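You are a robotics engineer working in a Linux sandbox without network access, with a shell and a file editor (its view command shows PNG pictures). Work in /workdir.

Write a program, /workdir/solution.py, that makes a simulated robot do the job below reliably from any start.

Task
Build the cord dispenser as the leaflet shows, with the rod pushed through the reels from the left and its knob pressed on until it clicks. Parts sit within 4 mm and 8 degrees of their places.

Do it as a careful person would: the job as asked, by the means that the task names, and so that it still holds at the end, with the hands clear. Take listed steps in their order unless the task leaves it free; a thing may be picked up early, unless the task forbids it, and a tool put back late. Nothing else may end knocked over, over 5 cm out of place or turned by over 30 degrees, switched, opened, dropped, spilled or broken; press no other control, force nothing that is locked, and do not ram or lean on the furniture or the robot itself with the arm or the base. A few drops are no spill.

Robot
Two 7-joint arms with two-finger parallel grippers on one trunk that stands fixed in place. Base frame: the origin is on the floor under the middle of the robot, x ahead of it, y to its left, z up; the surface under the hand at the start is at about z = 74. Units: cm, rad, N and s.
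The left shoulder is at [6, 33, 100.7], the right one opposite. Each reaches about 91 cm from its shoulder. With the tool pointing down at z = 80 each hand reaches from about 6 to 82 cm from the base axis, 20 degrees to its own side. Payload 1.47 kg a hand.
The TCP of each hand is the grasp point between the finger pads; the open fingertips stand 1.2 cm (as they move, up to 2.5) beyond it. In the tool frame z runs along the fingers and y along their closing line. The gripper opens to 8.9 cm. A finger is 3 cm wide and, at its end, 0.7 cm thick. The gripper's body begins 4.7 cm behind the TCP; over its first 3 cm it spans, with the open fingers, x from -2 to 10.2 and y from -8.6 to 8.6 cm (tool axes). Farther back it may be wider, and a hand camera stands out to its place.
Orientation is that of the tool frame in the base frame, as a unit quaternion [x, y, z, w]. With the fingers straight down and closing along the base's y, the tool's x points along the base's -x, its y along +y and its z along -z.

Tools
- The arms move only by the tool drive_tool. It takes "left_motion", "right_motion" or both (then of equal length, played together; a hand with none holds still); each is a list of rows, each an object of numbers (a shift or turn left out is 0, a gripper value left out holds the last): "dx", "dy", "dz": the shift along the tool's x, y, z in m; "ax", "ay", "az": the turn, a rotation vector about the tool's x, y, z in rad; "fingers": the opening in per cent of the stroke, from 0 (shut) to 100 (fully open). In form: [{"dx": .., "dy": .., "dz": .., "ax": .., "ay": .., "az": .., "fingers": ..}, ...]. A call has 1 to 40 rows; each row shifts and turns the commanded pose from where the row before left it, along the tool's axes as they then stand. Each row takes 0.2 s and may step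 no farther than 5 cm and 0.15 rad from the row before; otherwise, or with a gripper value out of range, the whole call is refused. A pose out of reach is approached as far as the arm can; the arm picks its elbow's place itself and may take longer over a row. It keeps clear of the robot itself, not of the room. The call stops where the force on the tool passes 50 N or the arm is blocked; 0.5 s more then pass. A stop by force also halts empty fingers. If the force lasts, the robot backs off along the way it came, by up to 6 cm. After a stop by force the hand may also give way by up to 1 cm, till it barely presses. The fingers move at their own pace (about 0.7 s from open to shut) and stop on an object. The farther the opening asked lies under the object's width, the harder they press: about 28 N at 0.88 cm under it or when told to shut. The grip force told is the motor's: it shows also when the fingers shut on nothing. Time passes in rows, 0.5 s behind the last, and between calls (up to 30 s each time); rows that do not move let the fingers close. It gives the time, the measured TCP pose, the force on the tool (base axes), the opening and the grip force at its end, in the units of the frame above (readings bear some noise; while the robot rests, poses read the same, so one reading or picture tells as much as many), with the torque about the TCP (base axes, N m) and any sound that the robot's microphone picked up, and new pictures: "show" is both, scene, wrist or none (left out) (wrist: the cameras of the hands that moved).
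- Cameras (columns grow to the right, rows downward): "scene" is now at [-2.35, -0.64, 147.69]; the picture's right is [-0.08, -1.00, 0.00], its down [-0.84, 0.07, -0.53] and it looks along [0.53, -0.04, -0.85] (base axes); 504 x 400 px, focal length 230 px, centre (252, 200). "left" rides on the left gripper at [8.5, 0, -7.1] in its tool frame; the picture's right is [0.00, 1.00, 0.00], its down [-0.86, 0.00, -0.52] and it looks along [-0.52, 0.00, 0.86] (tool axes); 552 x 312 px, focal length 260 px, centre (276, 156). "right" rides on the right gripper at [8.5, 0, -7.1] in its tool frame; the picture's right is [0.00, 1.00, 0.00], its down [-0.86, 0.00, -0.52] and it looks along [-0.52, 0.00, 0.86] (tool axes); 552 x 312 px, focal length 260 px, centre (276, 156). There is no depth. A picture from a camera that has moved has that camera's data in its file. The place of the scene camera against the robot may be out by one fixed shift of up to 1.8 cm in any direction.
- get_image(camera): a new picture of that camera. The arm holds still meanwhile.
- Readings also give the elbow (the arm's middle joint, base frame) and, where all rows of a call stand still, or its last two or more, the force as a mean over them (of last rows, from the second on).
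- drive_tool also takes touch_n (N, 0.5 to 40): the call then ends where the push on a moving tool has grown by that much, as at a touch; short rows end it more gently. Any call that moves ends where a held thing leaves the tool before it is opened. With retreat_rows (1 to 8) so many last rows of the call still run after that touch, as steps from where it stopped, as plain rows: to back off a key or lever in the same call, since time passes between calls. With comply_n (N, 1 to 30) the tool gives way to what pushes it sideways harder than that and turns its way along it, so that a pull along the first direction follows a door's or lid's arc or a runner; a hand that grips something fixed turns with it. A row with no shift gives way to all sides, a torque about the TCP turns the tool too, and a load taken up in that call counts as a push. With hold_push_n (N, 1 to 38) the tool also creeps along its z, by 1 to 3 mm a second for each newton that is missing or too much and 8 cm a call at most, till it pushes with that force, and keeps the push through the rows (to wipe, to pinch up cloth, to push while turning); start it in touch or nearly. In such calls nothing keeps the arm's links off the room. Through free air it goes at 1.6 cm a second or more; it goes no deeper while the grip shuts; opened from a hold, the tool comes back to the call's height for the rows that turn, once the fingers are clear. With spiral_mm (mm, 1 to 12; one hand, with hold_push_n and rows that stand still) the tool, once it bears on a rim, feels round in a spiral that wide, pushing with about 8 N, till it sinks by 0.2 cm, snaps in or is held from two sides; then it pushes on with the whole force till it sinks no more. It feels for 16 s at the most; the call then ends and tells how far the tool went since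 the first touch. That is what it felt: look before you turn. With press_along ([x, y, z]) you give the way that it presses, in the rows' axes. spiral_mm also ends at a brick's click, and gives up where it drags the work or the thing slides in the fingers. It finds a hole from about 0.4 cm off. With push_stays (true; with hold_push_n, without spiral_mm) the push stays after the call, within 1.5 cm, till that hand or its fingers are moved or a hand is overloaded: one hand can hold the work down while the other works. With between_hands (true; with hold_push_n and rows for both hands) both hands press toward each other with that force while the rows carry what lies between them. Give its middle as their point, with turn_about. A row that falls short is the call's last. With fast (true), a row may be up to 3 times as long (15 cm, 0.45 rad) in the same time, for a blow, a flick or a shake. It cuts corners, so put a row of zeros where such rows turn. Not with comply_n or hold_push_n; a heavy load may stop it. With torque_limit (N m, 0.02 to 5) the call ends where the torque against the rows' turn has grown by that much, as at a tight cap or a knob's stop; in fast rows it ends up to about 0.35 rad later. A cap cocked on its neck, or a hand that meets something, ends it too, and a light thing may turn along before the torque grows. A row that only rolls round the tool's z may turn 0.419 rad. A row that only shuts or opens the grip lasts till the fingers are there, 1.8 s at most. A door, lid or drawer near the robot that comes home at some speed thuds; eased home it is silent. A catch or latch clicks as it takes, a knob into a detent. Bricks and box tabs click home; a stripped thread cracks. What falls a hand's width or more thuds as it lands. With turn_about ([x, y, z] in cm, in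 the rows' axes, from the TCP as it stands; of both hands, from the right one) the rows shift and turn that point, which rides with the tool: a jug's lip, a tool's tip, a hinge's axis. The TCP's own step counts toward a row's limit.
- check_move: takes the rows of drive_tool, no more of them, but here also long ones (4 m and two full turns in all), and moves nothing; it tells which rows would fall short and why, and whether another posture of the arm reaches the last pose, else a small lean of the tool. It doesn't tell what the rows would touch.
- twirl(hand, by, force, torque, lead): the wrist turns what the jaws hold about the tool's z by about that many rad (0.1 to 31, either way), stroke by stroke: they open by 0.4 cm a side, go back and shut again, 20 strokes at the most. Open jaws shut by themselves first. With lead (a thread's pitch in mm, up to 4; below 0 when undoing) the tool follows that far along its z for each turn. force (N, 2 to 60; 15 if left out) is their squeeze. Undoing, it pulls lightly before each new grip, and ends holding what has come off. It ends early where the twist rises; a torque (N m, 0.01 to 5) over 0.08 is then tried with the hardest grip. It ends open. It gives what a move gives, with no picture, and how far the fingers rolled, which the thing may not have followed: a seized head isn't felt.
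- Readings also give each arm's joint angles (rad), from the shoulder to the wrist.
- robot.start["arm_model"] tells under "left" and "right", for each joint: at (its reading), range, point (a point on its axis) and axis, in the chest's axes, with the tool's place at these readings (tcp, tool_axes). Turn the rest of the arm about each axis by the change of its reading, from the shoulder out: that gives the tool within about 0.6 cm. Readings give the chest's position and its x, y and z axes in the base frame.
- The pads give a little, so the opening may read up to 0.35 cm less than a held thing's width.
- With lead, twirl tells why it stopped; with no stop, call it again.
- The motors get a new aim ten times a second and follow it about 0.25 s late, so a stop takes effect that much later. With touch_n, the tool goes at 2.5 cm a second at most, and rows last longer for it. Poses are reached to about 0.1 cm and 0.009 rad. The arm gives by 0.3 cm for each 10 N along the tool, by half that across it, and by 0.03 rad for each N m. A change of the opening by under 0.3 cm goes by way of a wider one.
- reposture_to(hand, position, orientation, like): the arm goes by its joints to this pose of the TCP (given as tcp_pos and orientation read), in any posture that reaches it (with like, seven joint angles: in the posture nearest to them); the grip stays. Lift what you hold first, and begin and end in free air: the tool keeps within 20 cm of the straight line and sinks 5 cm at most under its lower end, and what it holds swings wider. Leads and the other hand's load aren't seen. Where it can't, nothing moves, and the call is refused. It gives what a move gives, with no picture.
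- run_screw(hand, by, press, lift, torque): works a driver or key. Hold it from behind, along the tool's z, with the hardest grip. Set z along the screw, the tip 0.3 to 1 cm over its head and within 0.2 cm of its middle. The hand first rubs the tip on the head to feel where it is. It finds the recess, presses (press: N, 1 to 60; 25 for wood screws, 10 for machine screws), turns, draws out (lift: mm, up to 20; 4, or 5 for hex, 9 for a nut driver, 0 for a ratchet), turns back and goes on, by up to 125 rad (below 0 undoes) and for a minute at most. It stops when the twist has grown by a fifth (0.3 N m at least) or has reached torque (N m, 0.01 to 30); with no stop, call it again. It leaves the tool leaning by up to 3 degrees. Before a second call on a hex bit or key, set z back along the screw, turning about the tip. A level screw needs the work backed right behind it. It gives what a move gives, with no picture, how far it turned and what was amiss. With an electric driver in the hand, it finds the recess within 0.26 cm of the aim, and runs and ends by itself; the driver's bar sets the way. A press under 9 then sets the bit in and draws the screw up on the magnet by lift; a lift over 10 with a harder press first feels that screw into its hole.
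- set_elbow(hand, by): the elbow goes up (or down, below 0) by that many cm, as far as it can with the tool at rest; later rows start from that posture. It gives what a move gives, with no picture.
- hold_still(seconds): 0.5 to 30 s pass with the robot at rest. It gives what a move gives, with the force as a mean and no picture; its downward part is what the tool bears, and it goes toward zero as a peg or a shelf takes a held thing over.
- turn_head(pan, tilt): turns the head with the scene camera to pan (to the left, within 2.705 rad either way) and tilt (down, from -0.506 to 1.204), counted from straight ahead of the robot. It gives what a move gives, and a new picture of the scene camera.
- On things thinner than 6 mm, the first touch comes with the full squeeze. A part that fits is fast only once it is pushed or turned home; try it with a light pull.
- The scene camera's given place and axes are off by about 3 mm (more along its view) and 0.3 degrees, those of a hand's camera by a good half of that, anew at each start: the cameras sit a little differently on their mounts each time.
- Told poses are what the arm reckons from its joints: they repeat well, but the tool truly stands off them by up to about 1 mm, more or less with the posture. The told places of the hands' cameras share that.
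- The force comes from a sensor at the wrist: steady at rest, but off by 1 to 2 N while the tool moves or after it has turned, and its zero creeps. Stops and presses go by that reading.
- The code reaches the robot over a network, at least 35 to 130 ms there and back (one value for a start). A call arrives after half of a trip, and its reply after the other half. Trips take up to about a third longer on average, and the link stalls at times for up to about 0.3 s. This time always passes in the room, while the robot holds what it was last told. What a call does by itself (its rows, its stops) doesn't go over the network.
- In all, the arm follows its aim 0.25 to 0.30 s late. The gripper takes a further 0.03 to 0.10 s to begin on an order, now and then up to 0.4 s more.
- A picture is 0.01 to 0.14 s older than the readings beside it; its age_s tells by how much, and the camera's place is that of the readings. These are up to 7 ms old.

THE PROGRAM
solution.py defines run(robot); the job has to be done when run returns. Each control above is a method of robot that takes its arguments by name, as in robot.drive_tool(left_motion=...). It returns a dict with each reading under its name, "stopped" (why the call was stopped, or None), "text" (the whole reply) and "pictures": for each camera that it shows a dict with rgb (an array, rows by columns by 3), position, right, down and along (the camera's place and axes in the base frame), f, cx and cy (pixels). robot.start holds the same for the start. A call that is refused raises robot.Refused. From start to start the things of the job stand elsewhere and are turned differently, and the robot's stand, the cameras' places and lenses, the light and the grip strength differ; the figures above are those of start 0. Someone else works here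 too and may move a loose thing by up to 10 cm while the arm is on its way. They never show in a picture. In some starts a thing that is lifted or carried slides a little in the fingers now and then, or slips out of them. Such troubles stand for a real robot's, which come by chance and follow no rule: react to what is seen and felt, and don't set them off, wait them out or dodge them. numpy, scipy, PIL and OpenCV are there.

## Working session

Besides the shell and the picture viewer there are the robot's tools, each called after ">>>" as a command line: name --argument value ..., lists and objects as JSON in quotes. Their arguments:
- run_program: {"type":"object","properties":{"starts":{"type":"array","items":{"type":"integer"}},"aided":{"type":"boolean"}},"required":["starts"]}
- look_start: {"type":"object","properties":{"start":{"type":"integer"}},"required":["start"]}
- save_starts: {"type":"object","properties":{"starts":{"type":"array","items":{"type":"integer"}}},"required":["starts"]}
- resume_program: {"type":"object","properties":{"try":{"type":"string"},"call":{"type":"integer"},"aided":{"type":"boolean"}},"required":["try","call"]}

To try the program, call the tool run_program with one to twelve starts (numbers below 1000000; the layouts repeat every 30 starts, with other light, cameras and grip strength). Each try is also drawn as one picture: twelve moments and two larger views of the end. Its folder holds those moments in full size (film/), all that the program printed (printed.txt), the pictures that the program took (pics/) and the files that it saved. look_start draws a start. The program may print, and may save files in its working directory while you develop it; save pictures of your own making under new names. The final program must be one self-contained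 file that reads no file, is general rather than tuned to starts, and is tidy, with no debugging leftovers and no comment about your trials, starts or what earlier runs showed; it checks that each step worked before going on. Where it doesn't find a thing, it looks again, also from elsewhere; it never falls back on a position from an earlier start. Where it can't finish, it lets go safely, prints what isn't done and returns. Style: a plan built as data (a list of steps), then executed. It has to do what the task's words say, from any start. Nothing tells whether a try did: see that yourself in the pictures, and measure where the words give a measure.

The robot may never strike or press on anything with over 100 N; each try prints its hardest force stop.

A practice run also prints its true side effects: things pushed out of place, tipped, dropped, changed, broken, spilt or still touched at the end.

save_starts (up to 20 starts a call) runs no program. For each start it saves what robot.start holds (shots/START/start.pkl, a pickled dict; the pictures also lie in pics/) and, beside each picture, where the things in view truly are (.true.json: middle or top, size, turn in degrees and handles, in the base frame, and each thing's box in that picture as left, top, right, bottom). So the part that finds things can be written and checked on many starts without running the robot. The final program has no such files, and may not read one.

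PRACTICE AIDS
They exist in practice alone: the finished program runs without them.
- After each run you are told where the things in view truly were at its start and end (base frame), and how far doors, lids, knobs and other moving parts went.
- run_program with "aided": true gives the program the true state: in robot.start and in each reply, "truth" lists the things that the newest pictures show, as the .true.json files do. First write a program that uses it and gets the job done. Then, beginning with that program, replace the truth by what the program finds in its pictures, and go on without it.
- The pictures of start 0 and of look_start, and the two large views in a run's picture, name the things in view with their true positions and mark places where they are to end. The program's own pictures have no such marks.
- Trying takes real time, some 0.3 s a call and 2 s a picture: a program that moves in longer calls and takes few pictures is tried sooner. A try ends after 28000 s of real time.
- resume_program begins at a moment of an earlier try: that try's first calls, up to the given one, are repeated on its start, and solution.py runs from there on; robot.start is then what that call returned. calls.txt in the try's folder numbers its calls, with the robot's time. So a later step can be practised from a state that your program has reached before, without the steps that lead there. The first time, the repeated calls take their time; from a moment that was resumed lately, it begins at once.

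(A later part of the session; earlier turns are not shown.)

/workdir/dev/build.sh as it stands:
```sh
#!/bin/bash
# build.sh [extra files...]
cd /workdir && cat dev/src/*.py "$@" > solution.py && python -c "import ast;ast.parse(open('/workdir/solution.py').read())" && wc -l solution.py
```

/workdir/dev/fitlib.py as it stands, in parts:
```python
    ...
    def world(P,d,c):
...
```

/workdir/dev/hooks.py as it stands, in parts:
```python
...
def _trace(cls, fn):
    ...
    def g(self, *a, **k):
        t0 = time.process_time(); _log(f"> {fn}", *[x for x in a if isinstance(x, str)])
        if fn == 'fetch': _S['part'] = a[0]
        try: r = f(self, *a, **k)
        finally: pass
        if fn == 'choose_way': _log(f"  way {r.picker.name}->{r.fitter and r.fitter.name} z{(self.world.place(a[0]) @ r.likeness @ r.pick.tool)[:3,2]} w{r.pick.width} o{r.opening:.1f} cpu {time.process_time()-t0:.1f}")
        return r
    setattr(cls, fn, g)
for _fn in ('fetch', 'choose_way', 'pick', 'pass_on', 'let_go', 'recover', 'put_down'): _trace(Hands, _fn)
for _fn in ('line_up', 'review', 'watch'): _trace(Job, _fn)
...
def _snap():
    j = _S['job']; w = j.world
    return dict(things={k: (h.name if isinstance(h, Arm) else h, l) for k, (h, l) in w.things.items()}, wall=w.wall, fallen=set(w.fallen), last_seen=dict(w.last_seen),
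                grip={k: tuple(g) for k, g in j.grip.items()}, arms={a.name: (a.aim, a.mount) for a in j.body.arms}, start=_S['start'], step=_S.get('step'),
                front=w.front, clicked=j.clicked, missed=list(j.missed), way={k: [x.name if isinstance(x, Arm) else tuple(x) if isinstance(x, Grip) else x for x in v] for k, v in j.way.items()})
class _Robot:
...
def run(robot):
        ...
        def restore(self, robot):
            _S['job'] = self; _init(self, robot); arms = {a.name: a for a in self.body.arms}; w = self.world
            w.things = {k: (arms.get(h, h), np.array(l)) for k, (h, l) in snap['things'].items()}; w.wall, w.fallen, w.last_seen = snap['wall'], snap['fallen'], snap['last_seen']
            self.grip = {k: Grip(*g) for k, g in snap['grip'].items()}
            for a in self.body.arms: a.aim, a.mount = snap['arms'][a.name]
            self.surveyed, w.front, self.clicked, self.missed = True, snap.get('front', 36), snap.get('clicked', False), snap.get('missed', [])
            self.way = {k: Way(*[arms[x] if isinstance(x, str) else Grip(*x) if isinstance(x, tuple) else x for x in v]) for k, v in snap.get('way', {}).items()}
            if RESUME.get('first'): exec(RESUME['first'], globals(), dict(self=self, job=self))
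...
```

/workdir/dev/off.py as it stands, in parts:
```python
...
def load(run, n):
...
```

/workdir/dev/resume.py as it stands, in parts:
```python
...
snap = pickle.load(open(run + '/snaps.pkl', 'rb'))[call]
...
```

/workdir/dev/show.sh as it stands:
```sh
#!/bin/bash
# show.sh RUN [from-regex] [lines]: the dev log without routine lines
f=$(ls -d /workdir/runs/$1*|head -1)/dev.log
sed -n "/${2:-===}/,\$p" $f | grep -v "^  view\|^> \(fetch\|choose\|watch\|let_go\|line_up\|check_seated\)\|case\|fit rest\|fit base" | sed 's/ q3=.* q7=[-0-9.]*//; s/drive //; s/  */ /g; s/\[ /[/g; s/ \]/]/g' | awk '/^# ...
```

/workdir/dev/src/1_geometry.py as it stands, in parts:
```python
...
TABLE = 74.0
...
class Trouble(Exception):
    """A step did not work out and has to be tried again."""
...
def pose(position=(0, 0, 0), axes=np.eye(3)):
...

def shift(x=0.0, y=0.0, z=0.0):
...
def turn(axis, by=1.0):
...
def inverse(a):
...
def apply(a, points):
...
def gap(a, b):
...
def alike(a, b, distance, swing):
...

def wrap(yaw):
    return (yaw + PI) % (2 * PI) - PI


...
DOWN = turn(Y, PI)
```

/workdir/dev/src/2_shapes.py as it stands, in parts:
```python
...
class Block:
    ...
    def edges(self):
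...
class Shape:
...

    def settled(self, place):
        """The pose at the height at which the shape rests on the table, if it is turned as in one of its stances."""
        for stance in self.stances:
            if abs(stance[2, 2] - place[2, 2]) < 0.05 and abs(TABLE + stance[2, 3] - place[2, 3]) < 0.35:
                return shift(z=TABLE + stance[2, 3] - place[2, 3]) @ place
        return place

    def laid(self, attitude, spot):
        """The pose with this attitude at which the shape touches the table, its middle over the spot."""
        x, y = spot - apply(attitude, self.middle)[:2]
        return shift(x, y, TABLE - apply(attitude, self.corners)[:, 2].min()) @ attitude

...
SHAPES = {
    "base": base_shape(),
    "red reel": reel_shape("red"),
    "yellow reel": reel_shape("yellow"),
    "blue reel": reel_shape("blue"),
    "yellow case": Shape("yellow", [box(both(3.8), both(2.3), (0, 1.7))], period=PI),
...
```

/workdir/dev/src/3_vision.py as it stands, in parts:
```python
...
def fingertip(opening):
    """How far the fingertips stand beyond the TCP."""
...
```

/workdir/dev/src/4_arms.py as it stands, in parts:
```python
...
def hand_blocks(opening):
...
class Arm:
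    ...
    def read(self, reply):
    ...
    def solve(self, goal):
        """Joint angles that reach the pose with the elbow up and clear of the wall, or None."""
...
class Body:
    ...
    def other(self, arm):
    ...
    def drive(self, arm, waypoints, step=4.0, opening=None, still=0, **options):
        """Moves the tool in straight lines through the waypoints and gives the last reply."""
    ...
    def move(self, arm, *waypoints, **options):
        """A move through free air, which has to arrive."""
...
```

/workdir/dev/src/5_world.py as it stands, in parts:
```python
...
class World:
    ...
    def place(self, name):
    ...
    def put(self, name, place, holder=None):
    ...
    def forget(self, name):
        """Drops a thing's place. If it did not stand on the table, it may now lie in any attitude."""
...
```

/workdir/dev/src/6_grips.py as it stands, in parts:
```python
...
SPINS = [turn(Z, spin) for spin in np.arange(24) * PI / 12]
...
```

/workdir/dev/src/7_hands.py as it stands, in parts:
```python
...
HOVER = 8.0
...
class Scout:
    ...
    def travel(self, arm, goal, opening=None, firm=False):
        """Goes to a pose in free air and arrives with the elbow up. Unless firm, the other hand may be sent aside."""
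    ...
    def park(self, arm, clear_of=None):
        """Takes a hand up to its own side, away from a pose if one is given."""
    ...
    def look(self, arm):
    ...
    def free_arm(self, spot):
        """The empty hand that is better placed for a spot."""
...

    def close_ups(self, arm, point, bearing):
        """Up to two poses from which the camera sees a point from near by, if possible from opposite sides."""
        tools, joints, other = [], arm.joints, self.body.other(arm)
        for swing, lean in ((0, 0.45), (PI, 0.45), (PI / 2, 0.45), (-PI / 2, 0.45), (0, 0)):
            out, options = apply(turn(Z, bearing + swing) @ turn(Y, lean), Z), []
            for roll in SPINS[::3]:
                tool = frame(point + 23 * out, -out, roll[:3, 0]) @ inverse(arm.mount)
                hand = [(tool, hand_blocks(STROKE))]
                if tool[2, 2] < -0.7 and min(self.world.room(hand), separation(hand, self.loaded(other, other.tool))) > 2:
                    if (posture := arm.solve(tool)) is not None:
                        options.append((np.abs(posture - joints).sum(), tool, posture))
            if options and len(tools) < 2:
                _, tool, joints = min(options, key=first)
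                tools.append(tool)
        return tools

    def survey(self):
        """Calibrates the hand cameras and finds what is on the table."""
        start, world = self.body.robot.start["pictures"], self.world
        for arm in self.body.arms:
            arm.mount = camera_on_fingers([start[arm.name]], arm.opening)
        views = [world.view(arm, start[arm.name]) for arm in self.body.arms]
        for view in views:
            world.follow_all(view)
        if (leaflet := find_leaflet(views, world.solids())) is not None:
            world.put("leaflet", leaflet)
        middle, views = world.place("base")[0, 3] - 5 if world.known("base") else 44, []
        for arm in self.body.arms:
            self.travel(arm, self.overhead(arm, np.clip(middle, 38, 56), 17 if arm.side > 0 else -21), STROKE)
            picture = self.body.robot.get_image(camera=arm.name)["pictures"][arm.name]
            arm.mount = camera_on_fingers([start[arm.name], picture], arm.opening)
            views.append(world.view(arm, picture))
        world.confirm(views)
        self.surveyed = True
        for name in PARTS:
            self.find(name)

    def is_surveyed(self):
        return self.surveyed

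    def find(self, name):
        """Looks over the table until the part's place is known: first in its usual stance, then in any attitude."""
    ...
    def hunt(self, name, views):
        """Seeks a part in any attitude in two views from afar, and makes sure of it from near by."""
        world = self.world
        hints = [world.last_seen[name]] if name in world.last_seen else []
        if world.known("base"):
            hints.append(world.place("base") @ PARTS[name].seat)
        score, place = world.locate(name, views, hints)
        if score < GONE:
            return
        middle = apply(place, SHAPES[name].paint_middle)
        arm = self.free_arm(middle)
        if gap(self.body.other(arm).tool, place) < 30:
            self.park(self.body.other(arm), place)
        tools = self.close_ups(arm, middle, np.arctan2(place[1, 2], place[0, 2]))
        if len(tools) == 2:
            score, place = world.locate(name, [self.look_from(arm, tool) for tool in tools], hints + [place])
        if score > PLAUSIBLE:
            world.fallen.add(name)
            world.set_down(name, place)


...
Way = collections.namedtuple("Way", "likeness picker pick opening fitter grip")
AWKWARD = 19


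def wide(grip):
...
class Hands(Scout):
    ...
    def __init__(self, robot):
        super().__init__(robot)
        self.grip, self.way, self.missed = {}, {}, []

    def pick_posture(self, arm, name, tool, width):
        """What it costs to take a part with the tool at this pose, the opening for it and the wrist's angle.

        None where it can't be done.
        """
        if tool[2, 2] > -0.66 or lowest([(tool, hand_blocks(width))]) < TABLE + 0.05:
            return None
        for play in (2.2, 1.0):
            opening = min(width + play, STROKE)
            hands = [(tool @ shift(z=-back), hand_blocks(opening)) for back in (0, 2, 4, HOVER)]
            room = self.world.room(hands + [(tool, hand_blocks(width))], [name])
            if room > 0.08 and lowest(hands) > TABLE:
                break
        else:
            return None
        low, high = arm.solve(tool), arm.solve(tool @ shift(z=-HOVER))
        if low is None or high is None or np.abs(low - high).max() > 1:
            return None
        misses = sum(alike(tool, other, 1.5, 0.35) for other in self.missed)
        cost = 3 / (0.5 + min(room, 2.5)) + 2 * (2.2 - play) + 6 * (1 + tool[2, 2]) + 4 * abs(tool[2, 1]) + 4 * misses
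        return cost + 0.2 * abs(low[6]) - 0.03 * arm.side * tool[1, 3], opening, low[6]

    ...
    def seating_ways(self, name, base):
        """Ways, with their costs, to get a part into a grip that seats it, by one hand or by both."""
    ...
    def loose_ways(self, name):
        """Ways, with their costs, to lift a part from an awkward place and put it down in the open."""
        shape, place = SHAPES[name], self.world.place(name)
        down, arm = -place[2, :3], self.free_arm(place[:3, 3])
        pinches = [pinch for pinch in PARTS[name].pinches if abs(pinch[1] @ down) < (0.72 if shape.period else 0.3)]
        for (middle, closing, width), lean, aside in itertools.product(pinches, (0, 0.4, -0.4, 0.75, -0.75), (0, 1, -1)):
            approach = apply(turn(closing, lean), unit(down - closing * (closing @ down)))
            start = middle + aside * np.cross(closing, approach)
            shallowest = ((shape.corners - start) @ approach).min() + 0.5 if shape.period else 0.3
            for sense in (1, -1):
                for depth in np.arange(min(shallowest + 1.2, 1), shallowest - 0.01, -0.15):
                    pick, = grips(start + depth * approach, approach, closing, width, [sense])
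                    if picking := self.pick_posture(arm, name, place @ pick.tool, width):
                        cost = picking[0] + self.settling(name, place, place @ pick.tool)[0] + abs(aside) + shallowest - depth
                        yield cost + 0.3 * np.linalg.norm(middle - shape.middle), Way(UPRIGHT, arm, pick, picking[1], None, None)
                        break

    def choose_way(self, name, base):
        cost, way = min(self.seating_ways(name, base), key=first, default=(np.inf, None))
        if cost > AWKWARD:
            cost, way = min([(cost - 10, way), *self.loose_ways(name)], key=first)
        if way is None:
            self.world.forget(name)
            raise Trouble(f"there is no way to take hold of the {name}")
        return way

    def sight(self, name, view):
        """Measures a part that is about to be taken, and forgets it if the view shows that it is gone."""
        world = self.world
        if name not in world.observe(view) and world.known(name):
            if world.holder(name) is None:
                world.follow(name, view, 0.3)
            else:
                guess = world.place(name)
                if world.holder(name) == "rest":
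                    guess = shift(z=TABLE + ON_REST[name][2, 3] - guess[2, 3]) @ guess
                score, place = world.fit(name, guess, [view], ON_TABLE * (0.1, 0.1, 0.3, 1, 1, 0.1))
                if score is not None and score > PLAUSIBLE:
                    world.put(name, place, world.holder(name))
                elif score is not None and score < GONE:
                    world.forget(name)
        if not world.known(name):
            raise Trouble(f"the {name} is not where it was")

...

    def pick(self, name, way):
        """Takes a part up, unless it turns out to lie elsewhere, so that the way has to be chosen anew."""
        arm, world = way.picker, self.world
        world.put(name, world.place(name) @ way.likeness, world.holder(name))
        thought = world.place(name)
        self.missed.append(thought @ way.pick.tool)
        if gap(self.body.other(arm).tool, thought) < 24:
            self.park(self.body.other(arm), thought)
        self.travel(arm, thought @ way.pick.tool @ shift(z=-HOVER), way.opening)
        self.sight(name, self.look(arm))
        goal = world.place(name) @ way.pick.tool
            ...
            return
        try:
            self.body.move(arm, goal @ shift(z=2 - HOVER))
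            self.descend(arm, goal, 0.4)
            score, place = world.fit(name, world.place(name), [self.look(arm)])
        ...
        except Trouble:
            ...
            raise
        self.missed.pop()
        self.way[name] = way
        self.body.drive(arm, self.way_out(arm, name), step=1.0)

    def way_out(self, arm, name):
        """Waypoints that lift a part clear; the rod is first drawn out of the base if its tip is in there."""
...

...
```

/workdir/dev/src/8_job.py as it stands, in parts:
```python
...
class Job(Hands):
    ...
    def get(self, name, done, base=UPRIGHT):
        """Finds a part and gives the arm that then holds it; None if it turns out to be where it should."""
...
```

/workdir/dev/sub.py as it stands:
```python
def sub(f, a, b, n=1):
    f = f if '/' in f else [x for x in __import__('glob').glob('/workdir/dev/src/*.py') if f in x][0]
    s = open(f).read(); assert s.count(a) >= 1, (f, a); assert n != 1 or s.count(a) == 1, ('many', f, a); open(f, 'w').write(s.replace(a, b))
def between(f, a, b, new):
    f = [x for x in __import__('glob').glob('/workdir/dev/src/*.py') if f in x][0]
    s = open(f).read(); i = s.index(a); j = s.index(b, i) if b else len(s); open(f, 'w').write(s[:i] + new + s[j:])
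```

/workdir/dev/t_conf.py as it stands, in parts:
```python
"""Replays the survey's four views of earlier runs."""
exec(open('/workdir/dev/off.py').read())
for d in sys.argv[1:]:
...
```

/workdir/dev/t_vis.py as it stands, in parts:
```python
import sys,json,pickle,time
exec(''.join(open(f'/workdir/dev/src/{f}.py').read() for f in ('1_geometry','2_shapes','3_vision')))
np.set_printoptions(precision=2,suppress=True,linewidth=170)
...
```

```bash
cd /workdir; dev/show.sh 029_start43 "=== step 11" 75; grep -n "^#" runs/029_start43/dev.log | awk '/o0\.|o1\.|o2\./' | tail -12 | cut -c1-170
```

```text
=== step 11 comb on its pins (after call 269)
 way left->left z[0. -0. -1.] w1.6 o3.8 cpu 0.0
> pick comb
 fit comb 0.0 moved [0.17 0.02 -0.01] err[-6.93 9.16 -0.]
 search comb 0.85 at [49.17 7.58 73.97] err[0.07 -0.02 -0.03]
 search rest 0.90 at [43.01 24.56 73.93] err[0.01 0.06 -1.07]
 way left->left z[-0. -0. -1.] w1.6 o3.8 cpu 0.0
> pick comb
 fit comb 0.81 moved [-0.07 -0.04 0.02] err[0.01 -0.06 -0.01]
#277 t436.1 l n14 {'touch_n': 5} p[49.08 7.52 78.25] F[0.2 -0.3 -0.3] o3.8 g0.0 
 fit comb 0.85 moved [0.01 -0.02 -0.03] rot [-0.14 0.01 0.03] err[0.02 -0.08 -0.04]
#282 t442.1 l n2 {} p[55.86 -2.72 87.22] F[0.2 0.2 -0.3] o0.0 g22.4 STOP row 1 (left hand): the held thing left the tool; the commanded pose is now the 
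!!! a part slipped out of the fingers
> recover
=== step 11 comb on its pins (after call 282)
> hunt comb
 locate comb 0.89 at [53.27 -0.21 74.98] up [-0. 1. 0.08] err[0.17 0.09 0.18] cpu 1.3
#292 t465.4 repos r n0 {} p[49.49 -1.42 87.73] F[0.7 -0.1 0.1] o8.89 g0.0 
 locate comb 0.84 at [53.26 -0.24 74.84] up [-0. 1. -0.06] err[0.16 0.06 0.04] cpu 1.0
 way right->None z[-0.01 -0.39 -0.92] w3.0 o5.2 cpu 17.0
> pick comb
 fit comb 0.76 moved [0.01 0.06 0.01] err[0.17 0.11 0.04]
#304 t503.9 r n14 {'touch_n': 5} p[52.92 -0.25 79.67] F[-0.3 0.6 -0.1] o5.21 g0.0 
 fit comb 0.87 moved [-0.06 -0.08 -0.01] rot [-0. 0.03 -0.13] err[0.11 0.03 0.03]
!!! the fingers did not close on the comb
> recover
=== step 11 comb on its pins (after call 308)
> hunt comb
 locate comb 0.87 at [53.31 -0.18 75.01] up [-0.01 1. 0.01] err[0.21 0.12 0.21] cpu 0.9
 locate comb 0.81 at [53.24 -0.24 74.84] up [-0. 1. -0.06] err[0.14 0.06 0.04] cpu 1.0
 way right->None z[0.13 0.37 -0.92] w3.0 o5.2 cpu 15.4
> pick comb
 fit comb 0.77 moved [0.03 0.04 0.02] err[0.17 0.09 0.06]
#325 t556.8 r n13 {'touch_n': 5} p[53.02 0.08 79.7] F[0.1 0.2 0.] o5.21 g0.1 
 fit comb 0.67 moved [-0.02 -0.03 0.04] rot [-0.05 0.07 -0.02] err[0.15 0.06 0.1]
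!!! the fingers did not close on the comb
> recover
=== step 11 comb on its pins (after call 329)
> hunt comb
 locate comb 0.90 at [53.28 -0.17 74.97] up [0.01 1. 0.05] err[0.18 0.13 0.17] cpu 1.5
 locate comb 0.82 at [53.27 -0.25 74.86] up [0.01 1. 0.05] err[0.17 0.05 0.06] cpu 1.1
 way right->None z[-0.11 -0.37 -0.92] w3.0 o5.2 cpu 20.6
> pick comb
#343 t614.5 repos r n0 {} p[54.39 2.47 87.07] F[-0.6 0.6 -0.6] o5.21 g0.0 
 fit comb 0.77 moved [-0.07 -0. 0.03] err[0.1 0.05 0.1]
#347 t620.0 r n14 {'touch_n': 5} p[53.44 -0.48 79.66] F[0.1 0.5 0.3] o5.21 g0.0 
 fit comb 0.69 moved [0.04 -0.01 0.03] rot [0. 0.06 -0.45] err[0.14 0.05 0.13]
!!! the fingers did not close on the comb
> recover
=== step 11 comb on its pins (after call 351)
> hunt comb
 locate comb 0.88 at [53.29 -0.15 74.94] up [-0. 1. 0.06] err[0.19 0.15 0.14] cpu 1.2
 locate comb 0.81 at [53.24 -0.23 74.82] up [0. 1. 0.05] err[0.14 0.07 0.02] cpu 1.1
 way right->None z[-0.12 -0.37 -0.92] w3.0 o5.2 cpu 20.7
> pick comb
 fit comb 0.89 moved [0.01 0.08 0.06] err[0.15 0.15 0.07]
#368 t677.4 r n14 {'touch_n': 5} p[53.18 -2.12 80.44] F[0. 0.2 -0.2] o5.24 g0.1 
 fit comb 0.78 moved [0.05 0.07 0.08] rot [0.12 -0.04 -0.29] err[0.2 0.23 0.15]
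!!! the fingers did not close on the comb
> recover
=== step 11 comb on its pins (after call 372)
> hunt comb
 locate comb 0.87 at [53.34 -0.18 75.19] up [-0.02 1. -0.] err[0.24 0.12 0.39] cpu 1.6
 locate comb 0.79 at [53.27 -0.24 74.8] up [0.01 1. 0.05] err[0.17 0.06 -0.] cpu 1.1
 way right->None z[0.03 0.39 -0.92] w3.0 o5.2 cpu 21.9
> pick comb
 fit comb 0.8 moved [-0.04 0.03 0.01] err[0.13 0.08 0.08]
#389 t735.8 r n14 {'touch_n': 5} p[53.84 1.58 80.53] F[-0.1 0. -0.2] o5.21 g0.0 
 fit comb 0.78 moved [-0.03 -0.01 -0.05] rot [-0.01 -0.01 0.47] err[0.1 0.06 0.04]
!!! the fingers did not close on the comb
> recover
=== step 11 comb on its pins (after call 393)
> hunt comb
 locate comb 0.88 at [53.3 -0.2 75.01] up [0.01 1. 0.06] err[0.2 0.1 0.21] cpu 1.5
#401 t757.7 repos r n0 {} p[49.43 -1.39 87.7] F[-0.1 0.3 -0.4] o8.89 g0.1 
514:#279 t437.7 drive l n2 {} p[49.06  7.52 78.23] F[ 0.2 -0.3 -0.1] o1.6 g27.9 q3=-0.10 q7=1.94   
515:#280 t439.1 drive l n4 {} p[49.11  7.58 80.76] F[ 0.1  0.  -0.6] o1.6 g28.3 q3=-0.10 q7=1.95   
517:#281 t441.4 drive l n8 {} p[55.91 -2.7  87.22] F[0.7 0.3 0. ] o0.0 g22.6 q3=-0.07 q7=1.97   
518:#282 t442.1 drive l n2 {} p[55.86 -2.72 87.22] F[ 0.2  0.2 -0.3] o0.0 g22.4 q3=-0.07 q7=1.97 STOP row 1 (left hand): the held thing left the tool; the commanded pose 
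559:#306 t505.4 drive r n2 {} p[52.92 -0.24 79.69] F[-0.3  0.5 -0.2] o0.0 g20.4 q3=-0.23 q7=-0.61   
597:#327 t558.4 drive r n2 {} p[53.01  0.06 79.68] F[ 0.2  0.2 -0.2] o0.0 g22.7 q3=-0.03 q7=-1.45   
636:#349 t621.6 drive r n2 {} p[53.4  -0.48 79.66] F[0.5 0.5 0.3] o0.0 g20.3 q3=-0.03 q7=2.51   
674:#370 t679.0 drive r n2 {} p[53.17 -2.11 80.43] F[ 0.2  0.  -0.2] o0.0 g22.8 q3=0.12 q7=-0.59   
712:#391 t737.4 drive r n2 {} p[53.84  1.56 80.51] F[ 0.1  0.  -0.2] o0.0 g22.8 q3=0.26 q7=-1.21   
751:#413 t797.0 drive r n2 {} p[53.08 -1.94 78.99] F[ 0.1 -0.1  0.1] o0.0 g22.5 q3=0.01 q7=-1.46   
789:#434 t854.2 drive r n2 {} p[53.27  1.47 78.78] F[ 0.3 -0.2  0.4] o0.0 g22.8 q3=-0.05 q7=-0.53   
828:#456 t915.8 drive r n2 {} p[53.17 -2.11 80.44] F[-0.4  0.3 -0.2] o0.0 g23.3 q3=-0.04 q7=2.50   
```

```bash
cd /workdir; dev/show.sh 029_start39 "=== step 9" 400 | grep -v "fit \|offset" | cut -c1-150 | head -90
```

```text
=== step 9 knob on the rod (after call 237)
> review rod
 reviewed rod [0.92, 0.92, 0.45] off [-0.21 -0.02 -0.05] err[0.11 -0.01 -0.05]
 way right->right z[-0.41 -0.11 -0.91] w2.2 o4.4 cpu 0.2
> pick knob
#245 t388.0 r n13 {'touch_n': 5} p[54.46 -25.74 77.12] F[0.4 0.1 0.2] o4.44 g0.0 
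#249 t393.7 r n20 {} p[54.97 -19.7 86.16] F[1. -0.9 -0.9] o0.0 g22.5 STOP row 11 (right hand): the held thing left the tool; the commanded pose is now
!!! a part slipped out of the fingers
> recover
=== step 9 knob on the rod (after call 249)
> review rod
 reviewed rod [0.92, 0.92, 0.48] off [-0.2 -0.02 -0.07] err[0.12 -0.01 -0.06]
#257 t404.2 repos r n0 {} p[50.83 -12.29 101.02] F[0.4 0.6 -0.3] o8.89 g0.0 
 search comb 0.48 at [42.6 18.33 74.] err[-0.1 0.03 0.]
> hunt knob
 locate knob 0.77 at [66.6 -23.59 74.93] up [-1. -0.03 0.05] err[-0. -0.09 -0.17] cpu 1.3
 locate knob 0.81 at [66.59 -23.52 75.07] up [-1. -0.02 0.03] err[-0.01 -0.02 -0.03] cpu 0.8
 way right->None z[-0.16 0.36 -0.92] w2.2 o4.4 cpu 1.0
> pick knob
 search base 0.49 at [53.9 4.06 74.] err[-0.3 0.56 0.07]
#270 t435.8 r n14 {'touch_n': 5} p[66.92 -24.11 76.91] F[0.2 0.5 -0.3] o4.44 g0.1 
> put_down knob
#276 t446.0 r n13 {'touch_n': 3} p[60.79 -12.76 76.98] F[0. -0.4 0.3] o2.11 g28.3 STOP row 12 (right hand): touch asked; the 
 search base 0.51 at [54.16 3.43 74.01] err[-0.04 -0.06 0.09]
> hunt knob
 locate knob 0.57 at [61.34 -12.26 74.71] up [-1. 0. -0.04] err[0.04 -0.16 -0.39] cpu 0.8
 locate knob 0.72 at [61.33 -12.14 75.13] up [-1. -0.06 0.03] err[0.03 -0.04 0.03] cpu 1.5
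 way right->None z[-0.05 0.03 -1.] w2.2 o4.4 cpu 0.9
> pick knob
#298 t490.6 r n14 {'touch_n': 5} p[61.41 -12.22 76.64] F[0. -0.1 0.1] o4.4 g0.1 
> put_down knob
#304 t500.8 r n13 {'touch_n': 3} p[58.27 -12.15 76.63] F[0.3 0.2 0.6] o2.16 g27.7 STOP row 13 (right hand): touch asked; the 
> hunt knob
 locate knob 0.58 at [58.47 -12.17 74.77] up [-1. 0. -0.03] err[-0.03 -0.07 -0.33] cpu 0.9
 locate knob 0.75 at [58.43 -12.1 75.13] up [-1. -0.06 0.05] err[-0.07 0. 0.03] cpu 1.0
 way right->None z[-0.05 0.03 -1.] w2.2 o4.4 cpu 0.7
> pick knob
#324 t538.3 r n13 {'touch_n': 5} p[58.46 -12.15 76.64] F[0.1 0.1 0.] o4.36 g0.0 
> put_down knob
#330 t555.8 repos r n0 {} p[55.22 -12.03 85.69] F[-0.1 -0.1 -0.3] o2.16 g28.0 
#332 t559.7 r n13 {'touch_n': 3} p[55.18 -11.96 77.18] F[0.1 -0.2 -0.7] o2.16 g28.0 STOP row 11 (right hand): touch asked; the 
> hunt knob
 locate knob 0.51 at [55. -12.42 75.57] up [-1. -0. -0.] err[-0. -0.32 0.47] cpu 1.6
 locate knob 0.56 at [54.98 -12.06 75.14] up [-0.99 0.16 0.03] err[-0.02 0.04 0.04] cpu 1.4
 way right->None z[-0.03 0. -1.] w2.2 o4.4 cpu 0.8
> pick knob
#352 t599.1 r n14 {'touch_n': 5} p[55.01 -12. 76.71] F[0. -0.3 -0.3] o4.36 g0.1 
> put_down knob
#357 t606.4 r n13 {'touch_n': 3} p[55.4 -11.89 76.7] F[0.3 0.5 0.] o2.2 g27.5 STOP row 12 (right hand): touch asked; the 
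!!! the knob could not be brought into the right grip
> recover
=== step 9 knob on the rod (after call 361)
> review rod
 reviewed rod [0.92, 0.92, 0.48] off [-0.17 -0. -0.08] err[0.08 -0.05 -0.08]
> hunt knob
 locate knob 0.62 at [55.32 -12.53 75.46] up [-1. 0. 0.02] err[-0.08 -0.33 0.36] cpu 1.4
#378 t641.6 repos r n0 {} p[58.67 -10.18 87.94] F[0.4 0.2 -0.4] o8.89 g0.0 
 locate knob 0.55 at [55.38 -12.16 75.07] up [-0.99 -0.16 -0.02] err[-0.02 0.04 -0.03] cpu 1.1
 way right->None z[0.02 -0. -1.] w2.2 o4.4 cpu 0.9
> pick knob
#385 t654.0 r n13 {'touch_n': 5} p[55.29 -12.14 76.54] F[-0.1 0.1 0.2] o4.4 g0.1 
> put_down knob
#390 t661.0 r n13 {'touch_n': 3} p[55.33 -12.16 76.68] F[0.4 0. 0.3] o2.2 g28.3 STOP row 12 (right hand): touch asked; the 
> hunt knob
 locate knob 0.57 at [55.37 -12.29 75.29] up [-0.97 -0.26 0.02] err[-0.03 -0.29 0.19] cpu 1.7
 locate knob 0.53 at [55.36 -11.92 75.07] up [-0.97 -0.23 0.01] err[-0.04 0.08 -0.03] cpu 1.6
 way right->right z[-0.01 -0.03 -1.] w2.2 o4.4 cpu 0.0
> pick knob
#407 t693.4 repos r n0 {} p[56.51 -11.64 86.] F[0.3 0.2 0.5] o4.44 g0.0 
#411 t700.2 r n14 {'touch_n': 5} p[56.42 -11.98 76.67] F[0. 0.2 0.] o4.44 g0.1 
 held2 knob [0.78] first 0.78 n91 moved [0.01 0.03 -0.16] nominal+ [0.01 0.03 -0.16] rot [0. 0.5 -0.87] err[-0.01 -0.03 0.05]
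#422 t725.6 r n12 {'touch_n': 5} p[55.44 -9.71 80.38] F[0.2 0.5 0.] o2.11 g28.3 
#423 t727.2 r n5 {'touch_n': 5} p[55.41 -8.06 80.4] F[-0.1 -0.3 -0.3] o2.11 g27.4 
 held2 knob [0.76] first 0.76 n1 moved [0.02 -0.01 -0.01] nominal+ [0.03 0.02 -0.17] rot [-0. 0.27 -0.75] err[-0. -0.08 0.1]
#428 t740.9 repos l n0 {} p[55.46 15.36 85.15] F[0.1 0.1 -0.2] o0.0 g23.0 
#430 t744.8 l n11 {'touch_n': 5} p[55.43 15.37 80.1] F[0.2 -0.1 0.6] o0.0 g22.8 
#431 t746.2 l n4 {'touch_n': 10} p[55.5 14.16 80.14] F[-0.2 1.1 -0.3] o0.0 g21.7 {} 
#433 t749.4 r n8 {'touch_n': 6} p[55.39 -6.24 80.39] F[-1. 0.6 -0.2] o2.11 g27.6 
#434 t750.4 r n2 {'touch_n': 20} p[55.4 -6.07 80.39] F[-2.3 -1.4 0.7] o2.11 g28.1 {} 
#435 t751.6 r n3 {'touch_n': 20} p[55.47 -5.78 80.39] F[-1.5 -2. 0.3] o2.11 g27.8 {} 
#436 t752.8 r n3 {'touch_n': 20} p[55.42 -5.63 80.41] F[-3.3 -4.7 2.] o2.11 g27.8 {} ['heard: snap']
> review knob
 reviewed knob [0.48, 0.48, 0.48] off [0.23 -0.02 0.] err[-0.03 -0.03 0.02]
=== step 11 comb on its pins (after call 441)
 way left->left z[0. -0. -1.] w1.6 o3.8 cpu 0.0
> pick comb
#446 t767.2 l n13 {'touch_n': 5} p[42.73 18.3 78.23] F[0.1 0. -0.3] o3.81 g0.0 
 held2 comb [0.71] first 0.71 n1 moved [0.01 -0.03 -0.04] nominal+ [0.01 -0.03 -0.04] rot [0.85 -0.13 0.22] err[-0. -0.03 -0.04]
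#458 t787.8 l n11 {'touch_n': 5} p[50. 3.38 82.04] F[0.1 -0.3 0.] o1.61 g28.3 
 held2 comb [0.68] first 0.68 n1 moved [-0.02 0.02 0.06] nominal+ [-0.01 -0.01 0.02] rot [0.27 -0.16 -0.] err[0.03 -0.03 -0.07]
```

```bash
cd /workdir; export OMP_NUM_THREADS=1 OPENBLAS_NUM_THREADS=1; cat > /tmp/t.py <<'E'
exec(open('/workdir/dev/off.py').read())
snaps=pickle.load(open('/workdir/runs/029_start39/snaps.pkl','rb'))
for call in (270,298,324,352,385):
    job,_,_=load('029_start39',60); arms={a.name:a for a in job.body.arms}
    job.world.things={k:(arms.get(h,h),l) for k,(h,l) in snaps[call-1]['things'].items()}
    p=job.world.place('knob'); b=job.world.place('base')
    a=sorted(round(c,1) for c,_ in job.seating_ways('knob',b))
    job.world.put('knob',shift(*p[:2,3],TABLE)@turn(Z,np.arctan2(p[1,2],p[0,2]))@SHAPES['knob'].stances[1])
    print(call,p[2],a,'-> flat',sorted(round(c,1) for c,_ in job.seating_ways('knob',b)))
E
python /tmp/t.py
```

```text
270 [-1.   -0.02  0.03 75.03] [] -> flat []
298 [-1.   -0.06  0.03 75.06] [] -> flat [np.float64(3.4)]
324 [-1.   -0.06  0.04 75.07] [] -> flat [np.float64(3.0)]
352 [-0.99  0.16  0.03 75.11] [] -> flat [np.float64(2.0)]
385 [-0.99 -0.16 -0.02 75.11] [] -> flat [np.float64(1.9)]
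```

```bash
cd /workdir; export OMP_NUM_THREADS=1 OPENBLAS_NUM_THREADS=1; python - <<'E'
exec(open('dev/sub.py').read())
between('2_shapes','    def settled(self, place):','    def laid(','''    def settled(self, place):
        """The pose at which the shape rests on the table, if it lies nearly as in one of its stances."""
        for stance in self.stances:
            tilt = np.arccos(np.clip(place[2, 2], -1, 1)) - np.arccos(stance[2, 2])
            if abs(tilt) < 0.2 and abs(TABLE + stance[2, 3] - place[2, 3]) < 0.35:
                if not self.period and abs(stance[2, 2]) < 0.5:
                    place = pose(place[:3, 3]) @ turn(Z, bearing(place)) @ pose(axes=stance[:3, :3])
                return shift(z=TABLE + stance[2, 3] - place[2, 3]) @ place
        return place

''')
sub('1_geometry','''def wrap(yaw):''','''def bearing(a):
    """The way that the z axis points, seen from above."""
    return float(np.arctan2(a[1, 2], a[0, 2]))


def wrap(yaw):''')
sub('7_hands','''    def close_ups(self, arm, point, bearing):
        """Up to two poses from which the camera sees a point from near by, if possible from opposite sides."""''','''    def close_ups(self, arm, point, side):
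        """Up to two poses from which the camera sees a point from near by, if possible from this side and the other."""''')
sub('7_hands','turn(Z, bearing + swing)','turn(Z, side + swing)')
sub('7_hands','np.arctan2(place[1, 2], place[0, 2]))','bearing(place))')
sub('7_hands','''            start = middle + aside * np.cross(closing, approach)
            shallowest = ((shape.corners - start) @ approach).min() + 0.5 if shape.period else 0.3
''','''            across = np.cross(closing, approach)
            start, shallowest = middle + aside * across, 0.3
            if shape.period:
                between = shape.edges[np.abs((shape.edges[:, :3] - start) @ across) < 1.3, :3]
                shallowest = ((between - start) @ approach).min(initial=0) + 0.6
''')
between('7_hands','    def choose_way(','    def sight(','''    def choose_way(self, name, base):
        """The best way to take a part, or None."""
        cost, way = min(self.seating_ways(name, base), key=first, default=(np.inf, None))
        if cost > AWKWARD:
            cost, way = min([(cost - 10, way), *self.loose_ways(name)], key=first)
        return way

''')
between('7_hands','    def pick(self','        try:\n            self.body.move(arm, goal @ shift(z=2 - HOVER))','''    def hover_over(self, arm, name, tool, opening):
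        """Takes a hand to just above this pose in a part's frame, and tells whether the part lies where it was thought."""
        thought = self.world.place(name)
        if gap(self.body.other(arm).tool, thought) < 24:
            self.park(self.body.other(arm), thought)
        self.travel(arm, thought @ tool @ shift(z=-HOVER), opening)
        self.sight(name, self.look(arm))
        return alike(self.world.place(name), thought, 1.2, 0.2)

    def pick(self, name, way):
        """Takes a part up, unless it turns out to lie elsewhere, so that the way has to be chosen anew."""
        arm, world, tool = way.picker, self.world, way.likeness @ way.pick.tool
        self.missed[name].append(world.place(name) @ tool)
        if not self.hover_over(arm, name, tool, way.opening):
            return
        goal = world.place(name) @ tool
''')
sub('7_hands','''        self.missed.pop()
''','''        self.missed[name].pop()
''')
sub('7_hands','''self.grip, self.way, self.missed = {}, {}, []''','''self.grip, self.way, self.missed = {}, {}, collections.defaultdict(list)''')
sub('7_hands','for other in self.missed)','for other in self.missed[name])')
sub('7_hands','''    def way_out(self''','''    def drag_free(self, name):
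        """Draws a part that cannot be gripped where it lies into the open, with the shut fingertips pressed on it."""
        world, shape, place = self.world, SHAPES[name], self.world.place(name)
        middle, options = apply(place, shape.middle), []
        arm = self.free_arm(middle)

        def openness(pull):
            room = sum(world.room([(pose(share * pull) @ place, shape.blocks)], [name]) for share in (0.2, 0.5, 1))
            return room - 5 * (middle[0] + pull[0] < world.front)

        pull = pose(max((DRAG * spin[:3, 0] for spin in SPINS), key=openness))
        for spin in SPINS[::2]:
            tool = pose(middle + fingertip(0) * Z) @ spin @ DOWN
            tools = (shift(z=HOVER) @ tool, tool, pull @ tool)
            if all(arm.solve(each) is not None for each in tools):
                options.append((world.room([(each, hand_blocks(0)) for each in tools], [name]), tool))
        room, tool = max(options, key=first, default=(0, None))
        if room < 0.2 or name == "base":
            world.forget(name)
            raise Trouble(f"there is no way to take hold of the {name}")
        if self.hover_over(arm, name, inverse(place) @ tool, 0):
            world.forget(name)
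            if self.body.drive(arm, [tool], step=0.4, touch_n=3)["stopped"]:
                self.body.drive(arm, [pull @ arm.aim], step=0.4, hold_push_n=3)
            self.body.move(arm, shift(z=HOVER) @ arm.aim, step=2)

    def way_out(self''')
sub('7_hands','''                self.find(name)
                self.pick(name, self.choose_way(name, base))
''','''                self.find(name)
                if way := self.choose_way(name, base):
                    self.pick(name, way)
                else:
                    self.drag_free(name)
''')
sub('7_hands','AWKWARD = 19\n','AWKWARD = 19\nDRAG = 4.0\n')
sub('/workdir/dev/hooks.py','''        if fn == 'choose_way': _log''','''        if fn == 'choose_way' and r: _log''')
sub('/workdir/dev/hooks.py',"""'recover', 'put_down')""","""'recover', 'put_down', 'drag_free')""")
sub('/workdir/dev/hooks.py',"""missed=list(j.missed)""","""missed={k: list(v) for k, v in j.missed.items()}""")
sub('/workdir/dev/hooks.py',"""self.surveyed, w.front, self.clicked, self.missed = True, snap.get('front', 36), snap.get('clicked', False), snap.get('missed', [])""","""self.surveyed, w.front, self.clicked = True, snap.get('front', 36), snap.get('clicked', False)
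            self.missed.update(snap['missed'] if isinstance(snap.get('missed'), dict) else {})""")
E
cat > /tmp/t.py <<'E'
exec(open('/workdir/dev/off.py').read())
snaps=pickle.load(open('/workdir/runs/029_start43/snaps.pkl','rb'))
job,_,_=load('029_start43',90); arms={a.name:a for a in job.body.arms}
job.world.things={k:(arms.get(h,h),l) for k,(h,l) in snaps[303]['things'].items()}
t=time.time()
ws=sorted(job.loose_ways('comb'),key=first); print(time.time()-t,len(ws))
for c,w in ws[:5]:
    T=job.world.place('comb')@w.pick.tool; print(round(c,1),T[:3,3],T[:3,2],T[:3,1],w.pick.width,w.opening)
E
python /tmp/t.py; cat dev/resume.py
```

```text
9.099664449691772 0
"""resume.py RUN CALL [STOP [first-code]]: builds solution.py to resume RUN after CALL."""
import sys, glob, pickle, base64, subprocess
run, call = glob.glob(f'/workdir/runs/{sys.argv[1]}*')[0], int(sys.argv[2])
snap = pickle.load(open(run + '/snaps.pkl', 'rb'))[call]
step = snap['step']
r = dict(snap=snap, call=call, step=step, stop=int(sys.argv[3]) if len(sys.argv) > 3 else None, first=sys.argv[4] if len(sys.argv) > 4 else None)
open('/tmp/resume_data.py', 'w').write(f"\nimport pickle, base64\nRESUME = pickle.loads(base64.b64decode({base64.b64encode(pickle.dumps(r))!r}))\n")
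subprocess.run(['/workdir/dev/build.sh', '/tmp/resume_data.py', 'dev/hooks.py']); print(run, call, step)
```

```bash
cd /workdir; python dev/resume.py 029_start43 283; python -c "
import pickle; s=pickle.load(open('runs/029_start43/snaps.pkl','rb'))[283]; print(list(s['things']), s['fallen'])"
```

```text
2238 solution.py
/workdir/runs/029_start43 283 11
['first divider', 'second divider', 'rod', 'base', 'red reel', 'yellow reel', 'blue reel', 'rest', 'knob', 'yellow case', 'leaflet', 'green case'] {'comb'}
```

>>> resume_program --try "029_start43" --call 283 --aided true

```text
start 43: the program ran to its end; ended at 628 s after 80 calls; force stops 0; side effects: none; picture: runs/030_start43/film.png
truly, at the start (base frame, cm): dispenser base middle [59.9, -2.9, 77.1], turned -79.0 degrees; divider middle [40.5, 27.8, 76.6], turned -85.0 degrees; divider middle [41.1, 20.8, 76.6], turned -85.0 degrees; red cord reel middle [51.0, -33.6, 75.5], turned -66.0 degrees; yellow cord reel middle [60.0, -18.0, 75.5], turned -136.0 degrees; blue cord reel middle [39.6, -11.9, 75.5], turned -54.0 degrees; reel rod middle [46.7, 25.9, 76.7], turned 5.0 degrees; cord comb middle [49.1, 7.6, 75.5], turned 83.0 degrees; rod knob middle [68.5, -26.0, 75.1], turned -87.0 degrees; parts rest middle [43.0, 24.5, 75.4], turned -85.0 degrees
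truly, at the end (base frame, cm): dispenser base middle [59.9, -3.4, 77.1], turned -101.0 degrees; divider middle [61.5, -1.6, 77.4], turned -101.0 degrees; divider middle [60.7, -5.8, 77.4], turned -101.0 degrees; red cord reel middle [61.8, 0.3, 78.7], turned 169.0 degrees; yellow cord reel middle [61.0, -3.9, 78.7], turned -11.0 degrees; blue cord reel middle [60.2, -8.0, 78.7], turned -11.0 degrees; reel rod middle [61.1, -3.4, 78.9], turned -11.0 degrees; cord comb middle [55.8, -2.6, 77.1], turned -101.0 degrees; rod knob middle [59.5, -11.7, 78.9], turned 169.0 degrees; parts rest middle [43.0, 24.5, 75.4], turned -85.0 degrees; yellow sample case middle [50.0, -42.5, 74.8], turned -6.0 degrees; brown mailer left inner wall middle [48.7, -53.6, 74.1], turned to 0.0 degrees (shut 90.0, open 0.0); brown mailer left wall top middle [48.7, -57.0, 74.1], turned to 0.0 degrees (shut 90.0, open 0.0); brown mailer left front ear middle [40.3, -61.6, 74.1], turned to -0.0 degrees (shut 90.0, open 0.0); brown mailer left outer wall middle [48.7, -60.5, 74.1], turned to -0.0 degrees (shut 90.0, open 0.0); brown mailer left back ear middle [57.1, -61.6, 74.1], turned to 0.0 degrees (shut 90.0, open 0.0)
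truly, parts that move: brown mailer left inner wall turns from 90 (shut) to 0 (open) degrees: 0 at the start, 0 to 0 on the way, 0 at the end; brown mailer left wall top turns from 90 (shut) to 0 (open) degrees: 0 at the start, 0 to 0 on the way, 0 at the end; brown mailer left front ear turns from 90 (shut) to 0 (open) degrees: -0 at the start, -0 to -0 on the way, -0 at the end; brown mailer left outer wall turns from 90 (shut) to 0 (open) degrees: -0 at the start, -0 to -0 on the way, -0 at the end; brown mailer left back ear turns from 90 (shut) to 0 (open) degrees: 0 at the start, 0 to 0 on the way, 0 at the end; brown mailer left lid wing turns from 90 (shut) to 0 (open) degrees: 0 at the start, 0 to 0 on the way, 0 at the end
calls 363 views 20 real 204 cpu 25
```

```bash
cd /workdir; dev/show.sh 030_start43 "===" 60
```

```text
=== step 11 comb on its pins (after call 283)
 search rest 0.71 at [42.85 24.6 73.93] err[-0.15 0.1 -1.07]
> hunt comb
 locate comb 0.90 at [53.28 -0.21 74.98] up [-0. 1. 0.09] err[0.18 0.09 0.18] cpu 1.6
#291 t465.4 repos r n0 {} p[49.42 -1.33 87.7] F[0.8 0.3 0.1] o8.89 g0.0 
 locate comb 0.80 at [53.24 -0.23 74.83] up [0. 1. 0.05] err[0.14 0.07 0.03] cpu 1.2
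> drag_free comb
#298 t492.6 repos r n0 {} p[53.24 -0.25 85.35] F[0.8 0.1 -0.3] o0.0 g19.1 
 fit comb 0.81 moved [0.03 -0.05 0.01] err[0.17 0.02 0.08]
#301 t498.4 r n20 {'touch_n': 3} p[53.25 -0.21 78.11] F[0.4 -0.1 0.3] o0.0 g19.4 STOP row 20 (right hand): touch asked; the 
#302 t501.0 r n10 {'hold_push_n': 3} p[49.44 0.8 78.12] F[1.8 0. 3.4] o0.0 g21.7 {} 
> hunt comb
 locate comb 0.87 at [49.67 0.85 74.9] up [0.01 1. 0.1] err[0.07 0.15 0.1] cpu 1.6
 locate comb 0.82 at [49.68 0.77 74.79] up [-0. 1. -0.03] err[0.08 0.07 -0.01] cpu 1.1
 way right->left z[0.03 -0.01 -1.] w3.0 o5.2 cpu 0.1
> pick comb
 fit comb 0.88 moved [0.03 -0.03 -0.03] err[0.1 0.03 -0.07]
#325 t557.9 r n13 {'touch_n': 5} p[48.87 -3.43 76.57] F[0. 0.3 -0.3] o5.21 g0.0 
 fit comb 0.93 moved [-0.05 -0.02 0.09] rot [0. 0.02 -0.13] err[0.06 0.02 0.01]
> pass_on comb
 held1 comb [0.79] first 0.79 n1 moved [0. 0. 0.] nominal+ [0. 0. 0.] rot [0. 0. 0.] err[-0.13 0.12 -0.03]
 fit comb 0.97 moved [0.17 -0.09 -0.1] rot [1.86 -0.09 0.17] err[0.04 -0.01 -0.11]
#336 t580.8 l n12 {'touch_n': 5} p[54.9 -14.72 89.23] F[0.3 0.3 0.1] o3.76 g0.1 
 fit comb 0.9 moved [0.01 -0.02 0.] rot [-0.59 -0.16 -0.13] err[0.04 -0.01 -0.1]
#338 t583.0 l n7 {'touch_n': 5} p[54.87 -16.07 86.57] F[-0.2 -0.3 -0.1] o3.76 g0.0 
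#343 t596.3 repos l n0 {} p[55.93 -2.58 87.31] F[0.1 0. 0.8] o1.6 g27.7 
#346 t603.2 repos r n0 {} p[62.16 -12.84 89.63] F[-0.1 -0.1 0.1] o8.89 g0.0 
 held2 comb [0.82] first 0.82 n1 moved [-0.01 -0.04 -0.12] nominal+ [-0.01 -0.04 -0.12] rot [1.12 0.32 0.31] err[-0. 0.02 0.06]
#350 t608.4 l n12 {'touch_n': 5} p[55.79 -2.6 81.92] F[-0.3 0. -0.3] o1.6 g27.6 
 held2 comb [0.81] first 0.81 n1 moved [-0.01 -0.01 0.01] nominal+ [-0.02 -0.05 -0.11] rot [0.81 0.24 0.19] err[-0.03 -0.02 0.03]
#354 t611.4 l n10 {'touch_n': 5} p[55.81 -2.61 81.21] F[-0.3 0.7 -0.1] o1.6 g27.6 STOP row 6 (left hand): touch asked; the c 
 offset comb [0.01 0.03 1.35] rot [0.22 -0.03 -0.27]
#355 t614.5 l n3 {'hold_push_n': 8, 'spiral_mm': 3, 'press_along': [0.004239937651506739, -0.014632687138022078, 0.9998839469637628]} p[55.77 -2.52 79.78] F[-0.3 0.3 0.6] o1.6 g27.5 STOP row
 offset comb [-0.07 -0.05 -0.08] rot [-0.19 0. -0.02]
> review comb
 reviewed comb [0.76, 0.76] off [-0.05 -0. -0.06] err[0.02 0. -0.04]
=== step 12 hands clear (after call 359)
> recover
```

```bash
cd /workdir; dev/build.sh dev/hooks.py
```

```text
2235 solution.py
```

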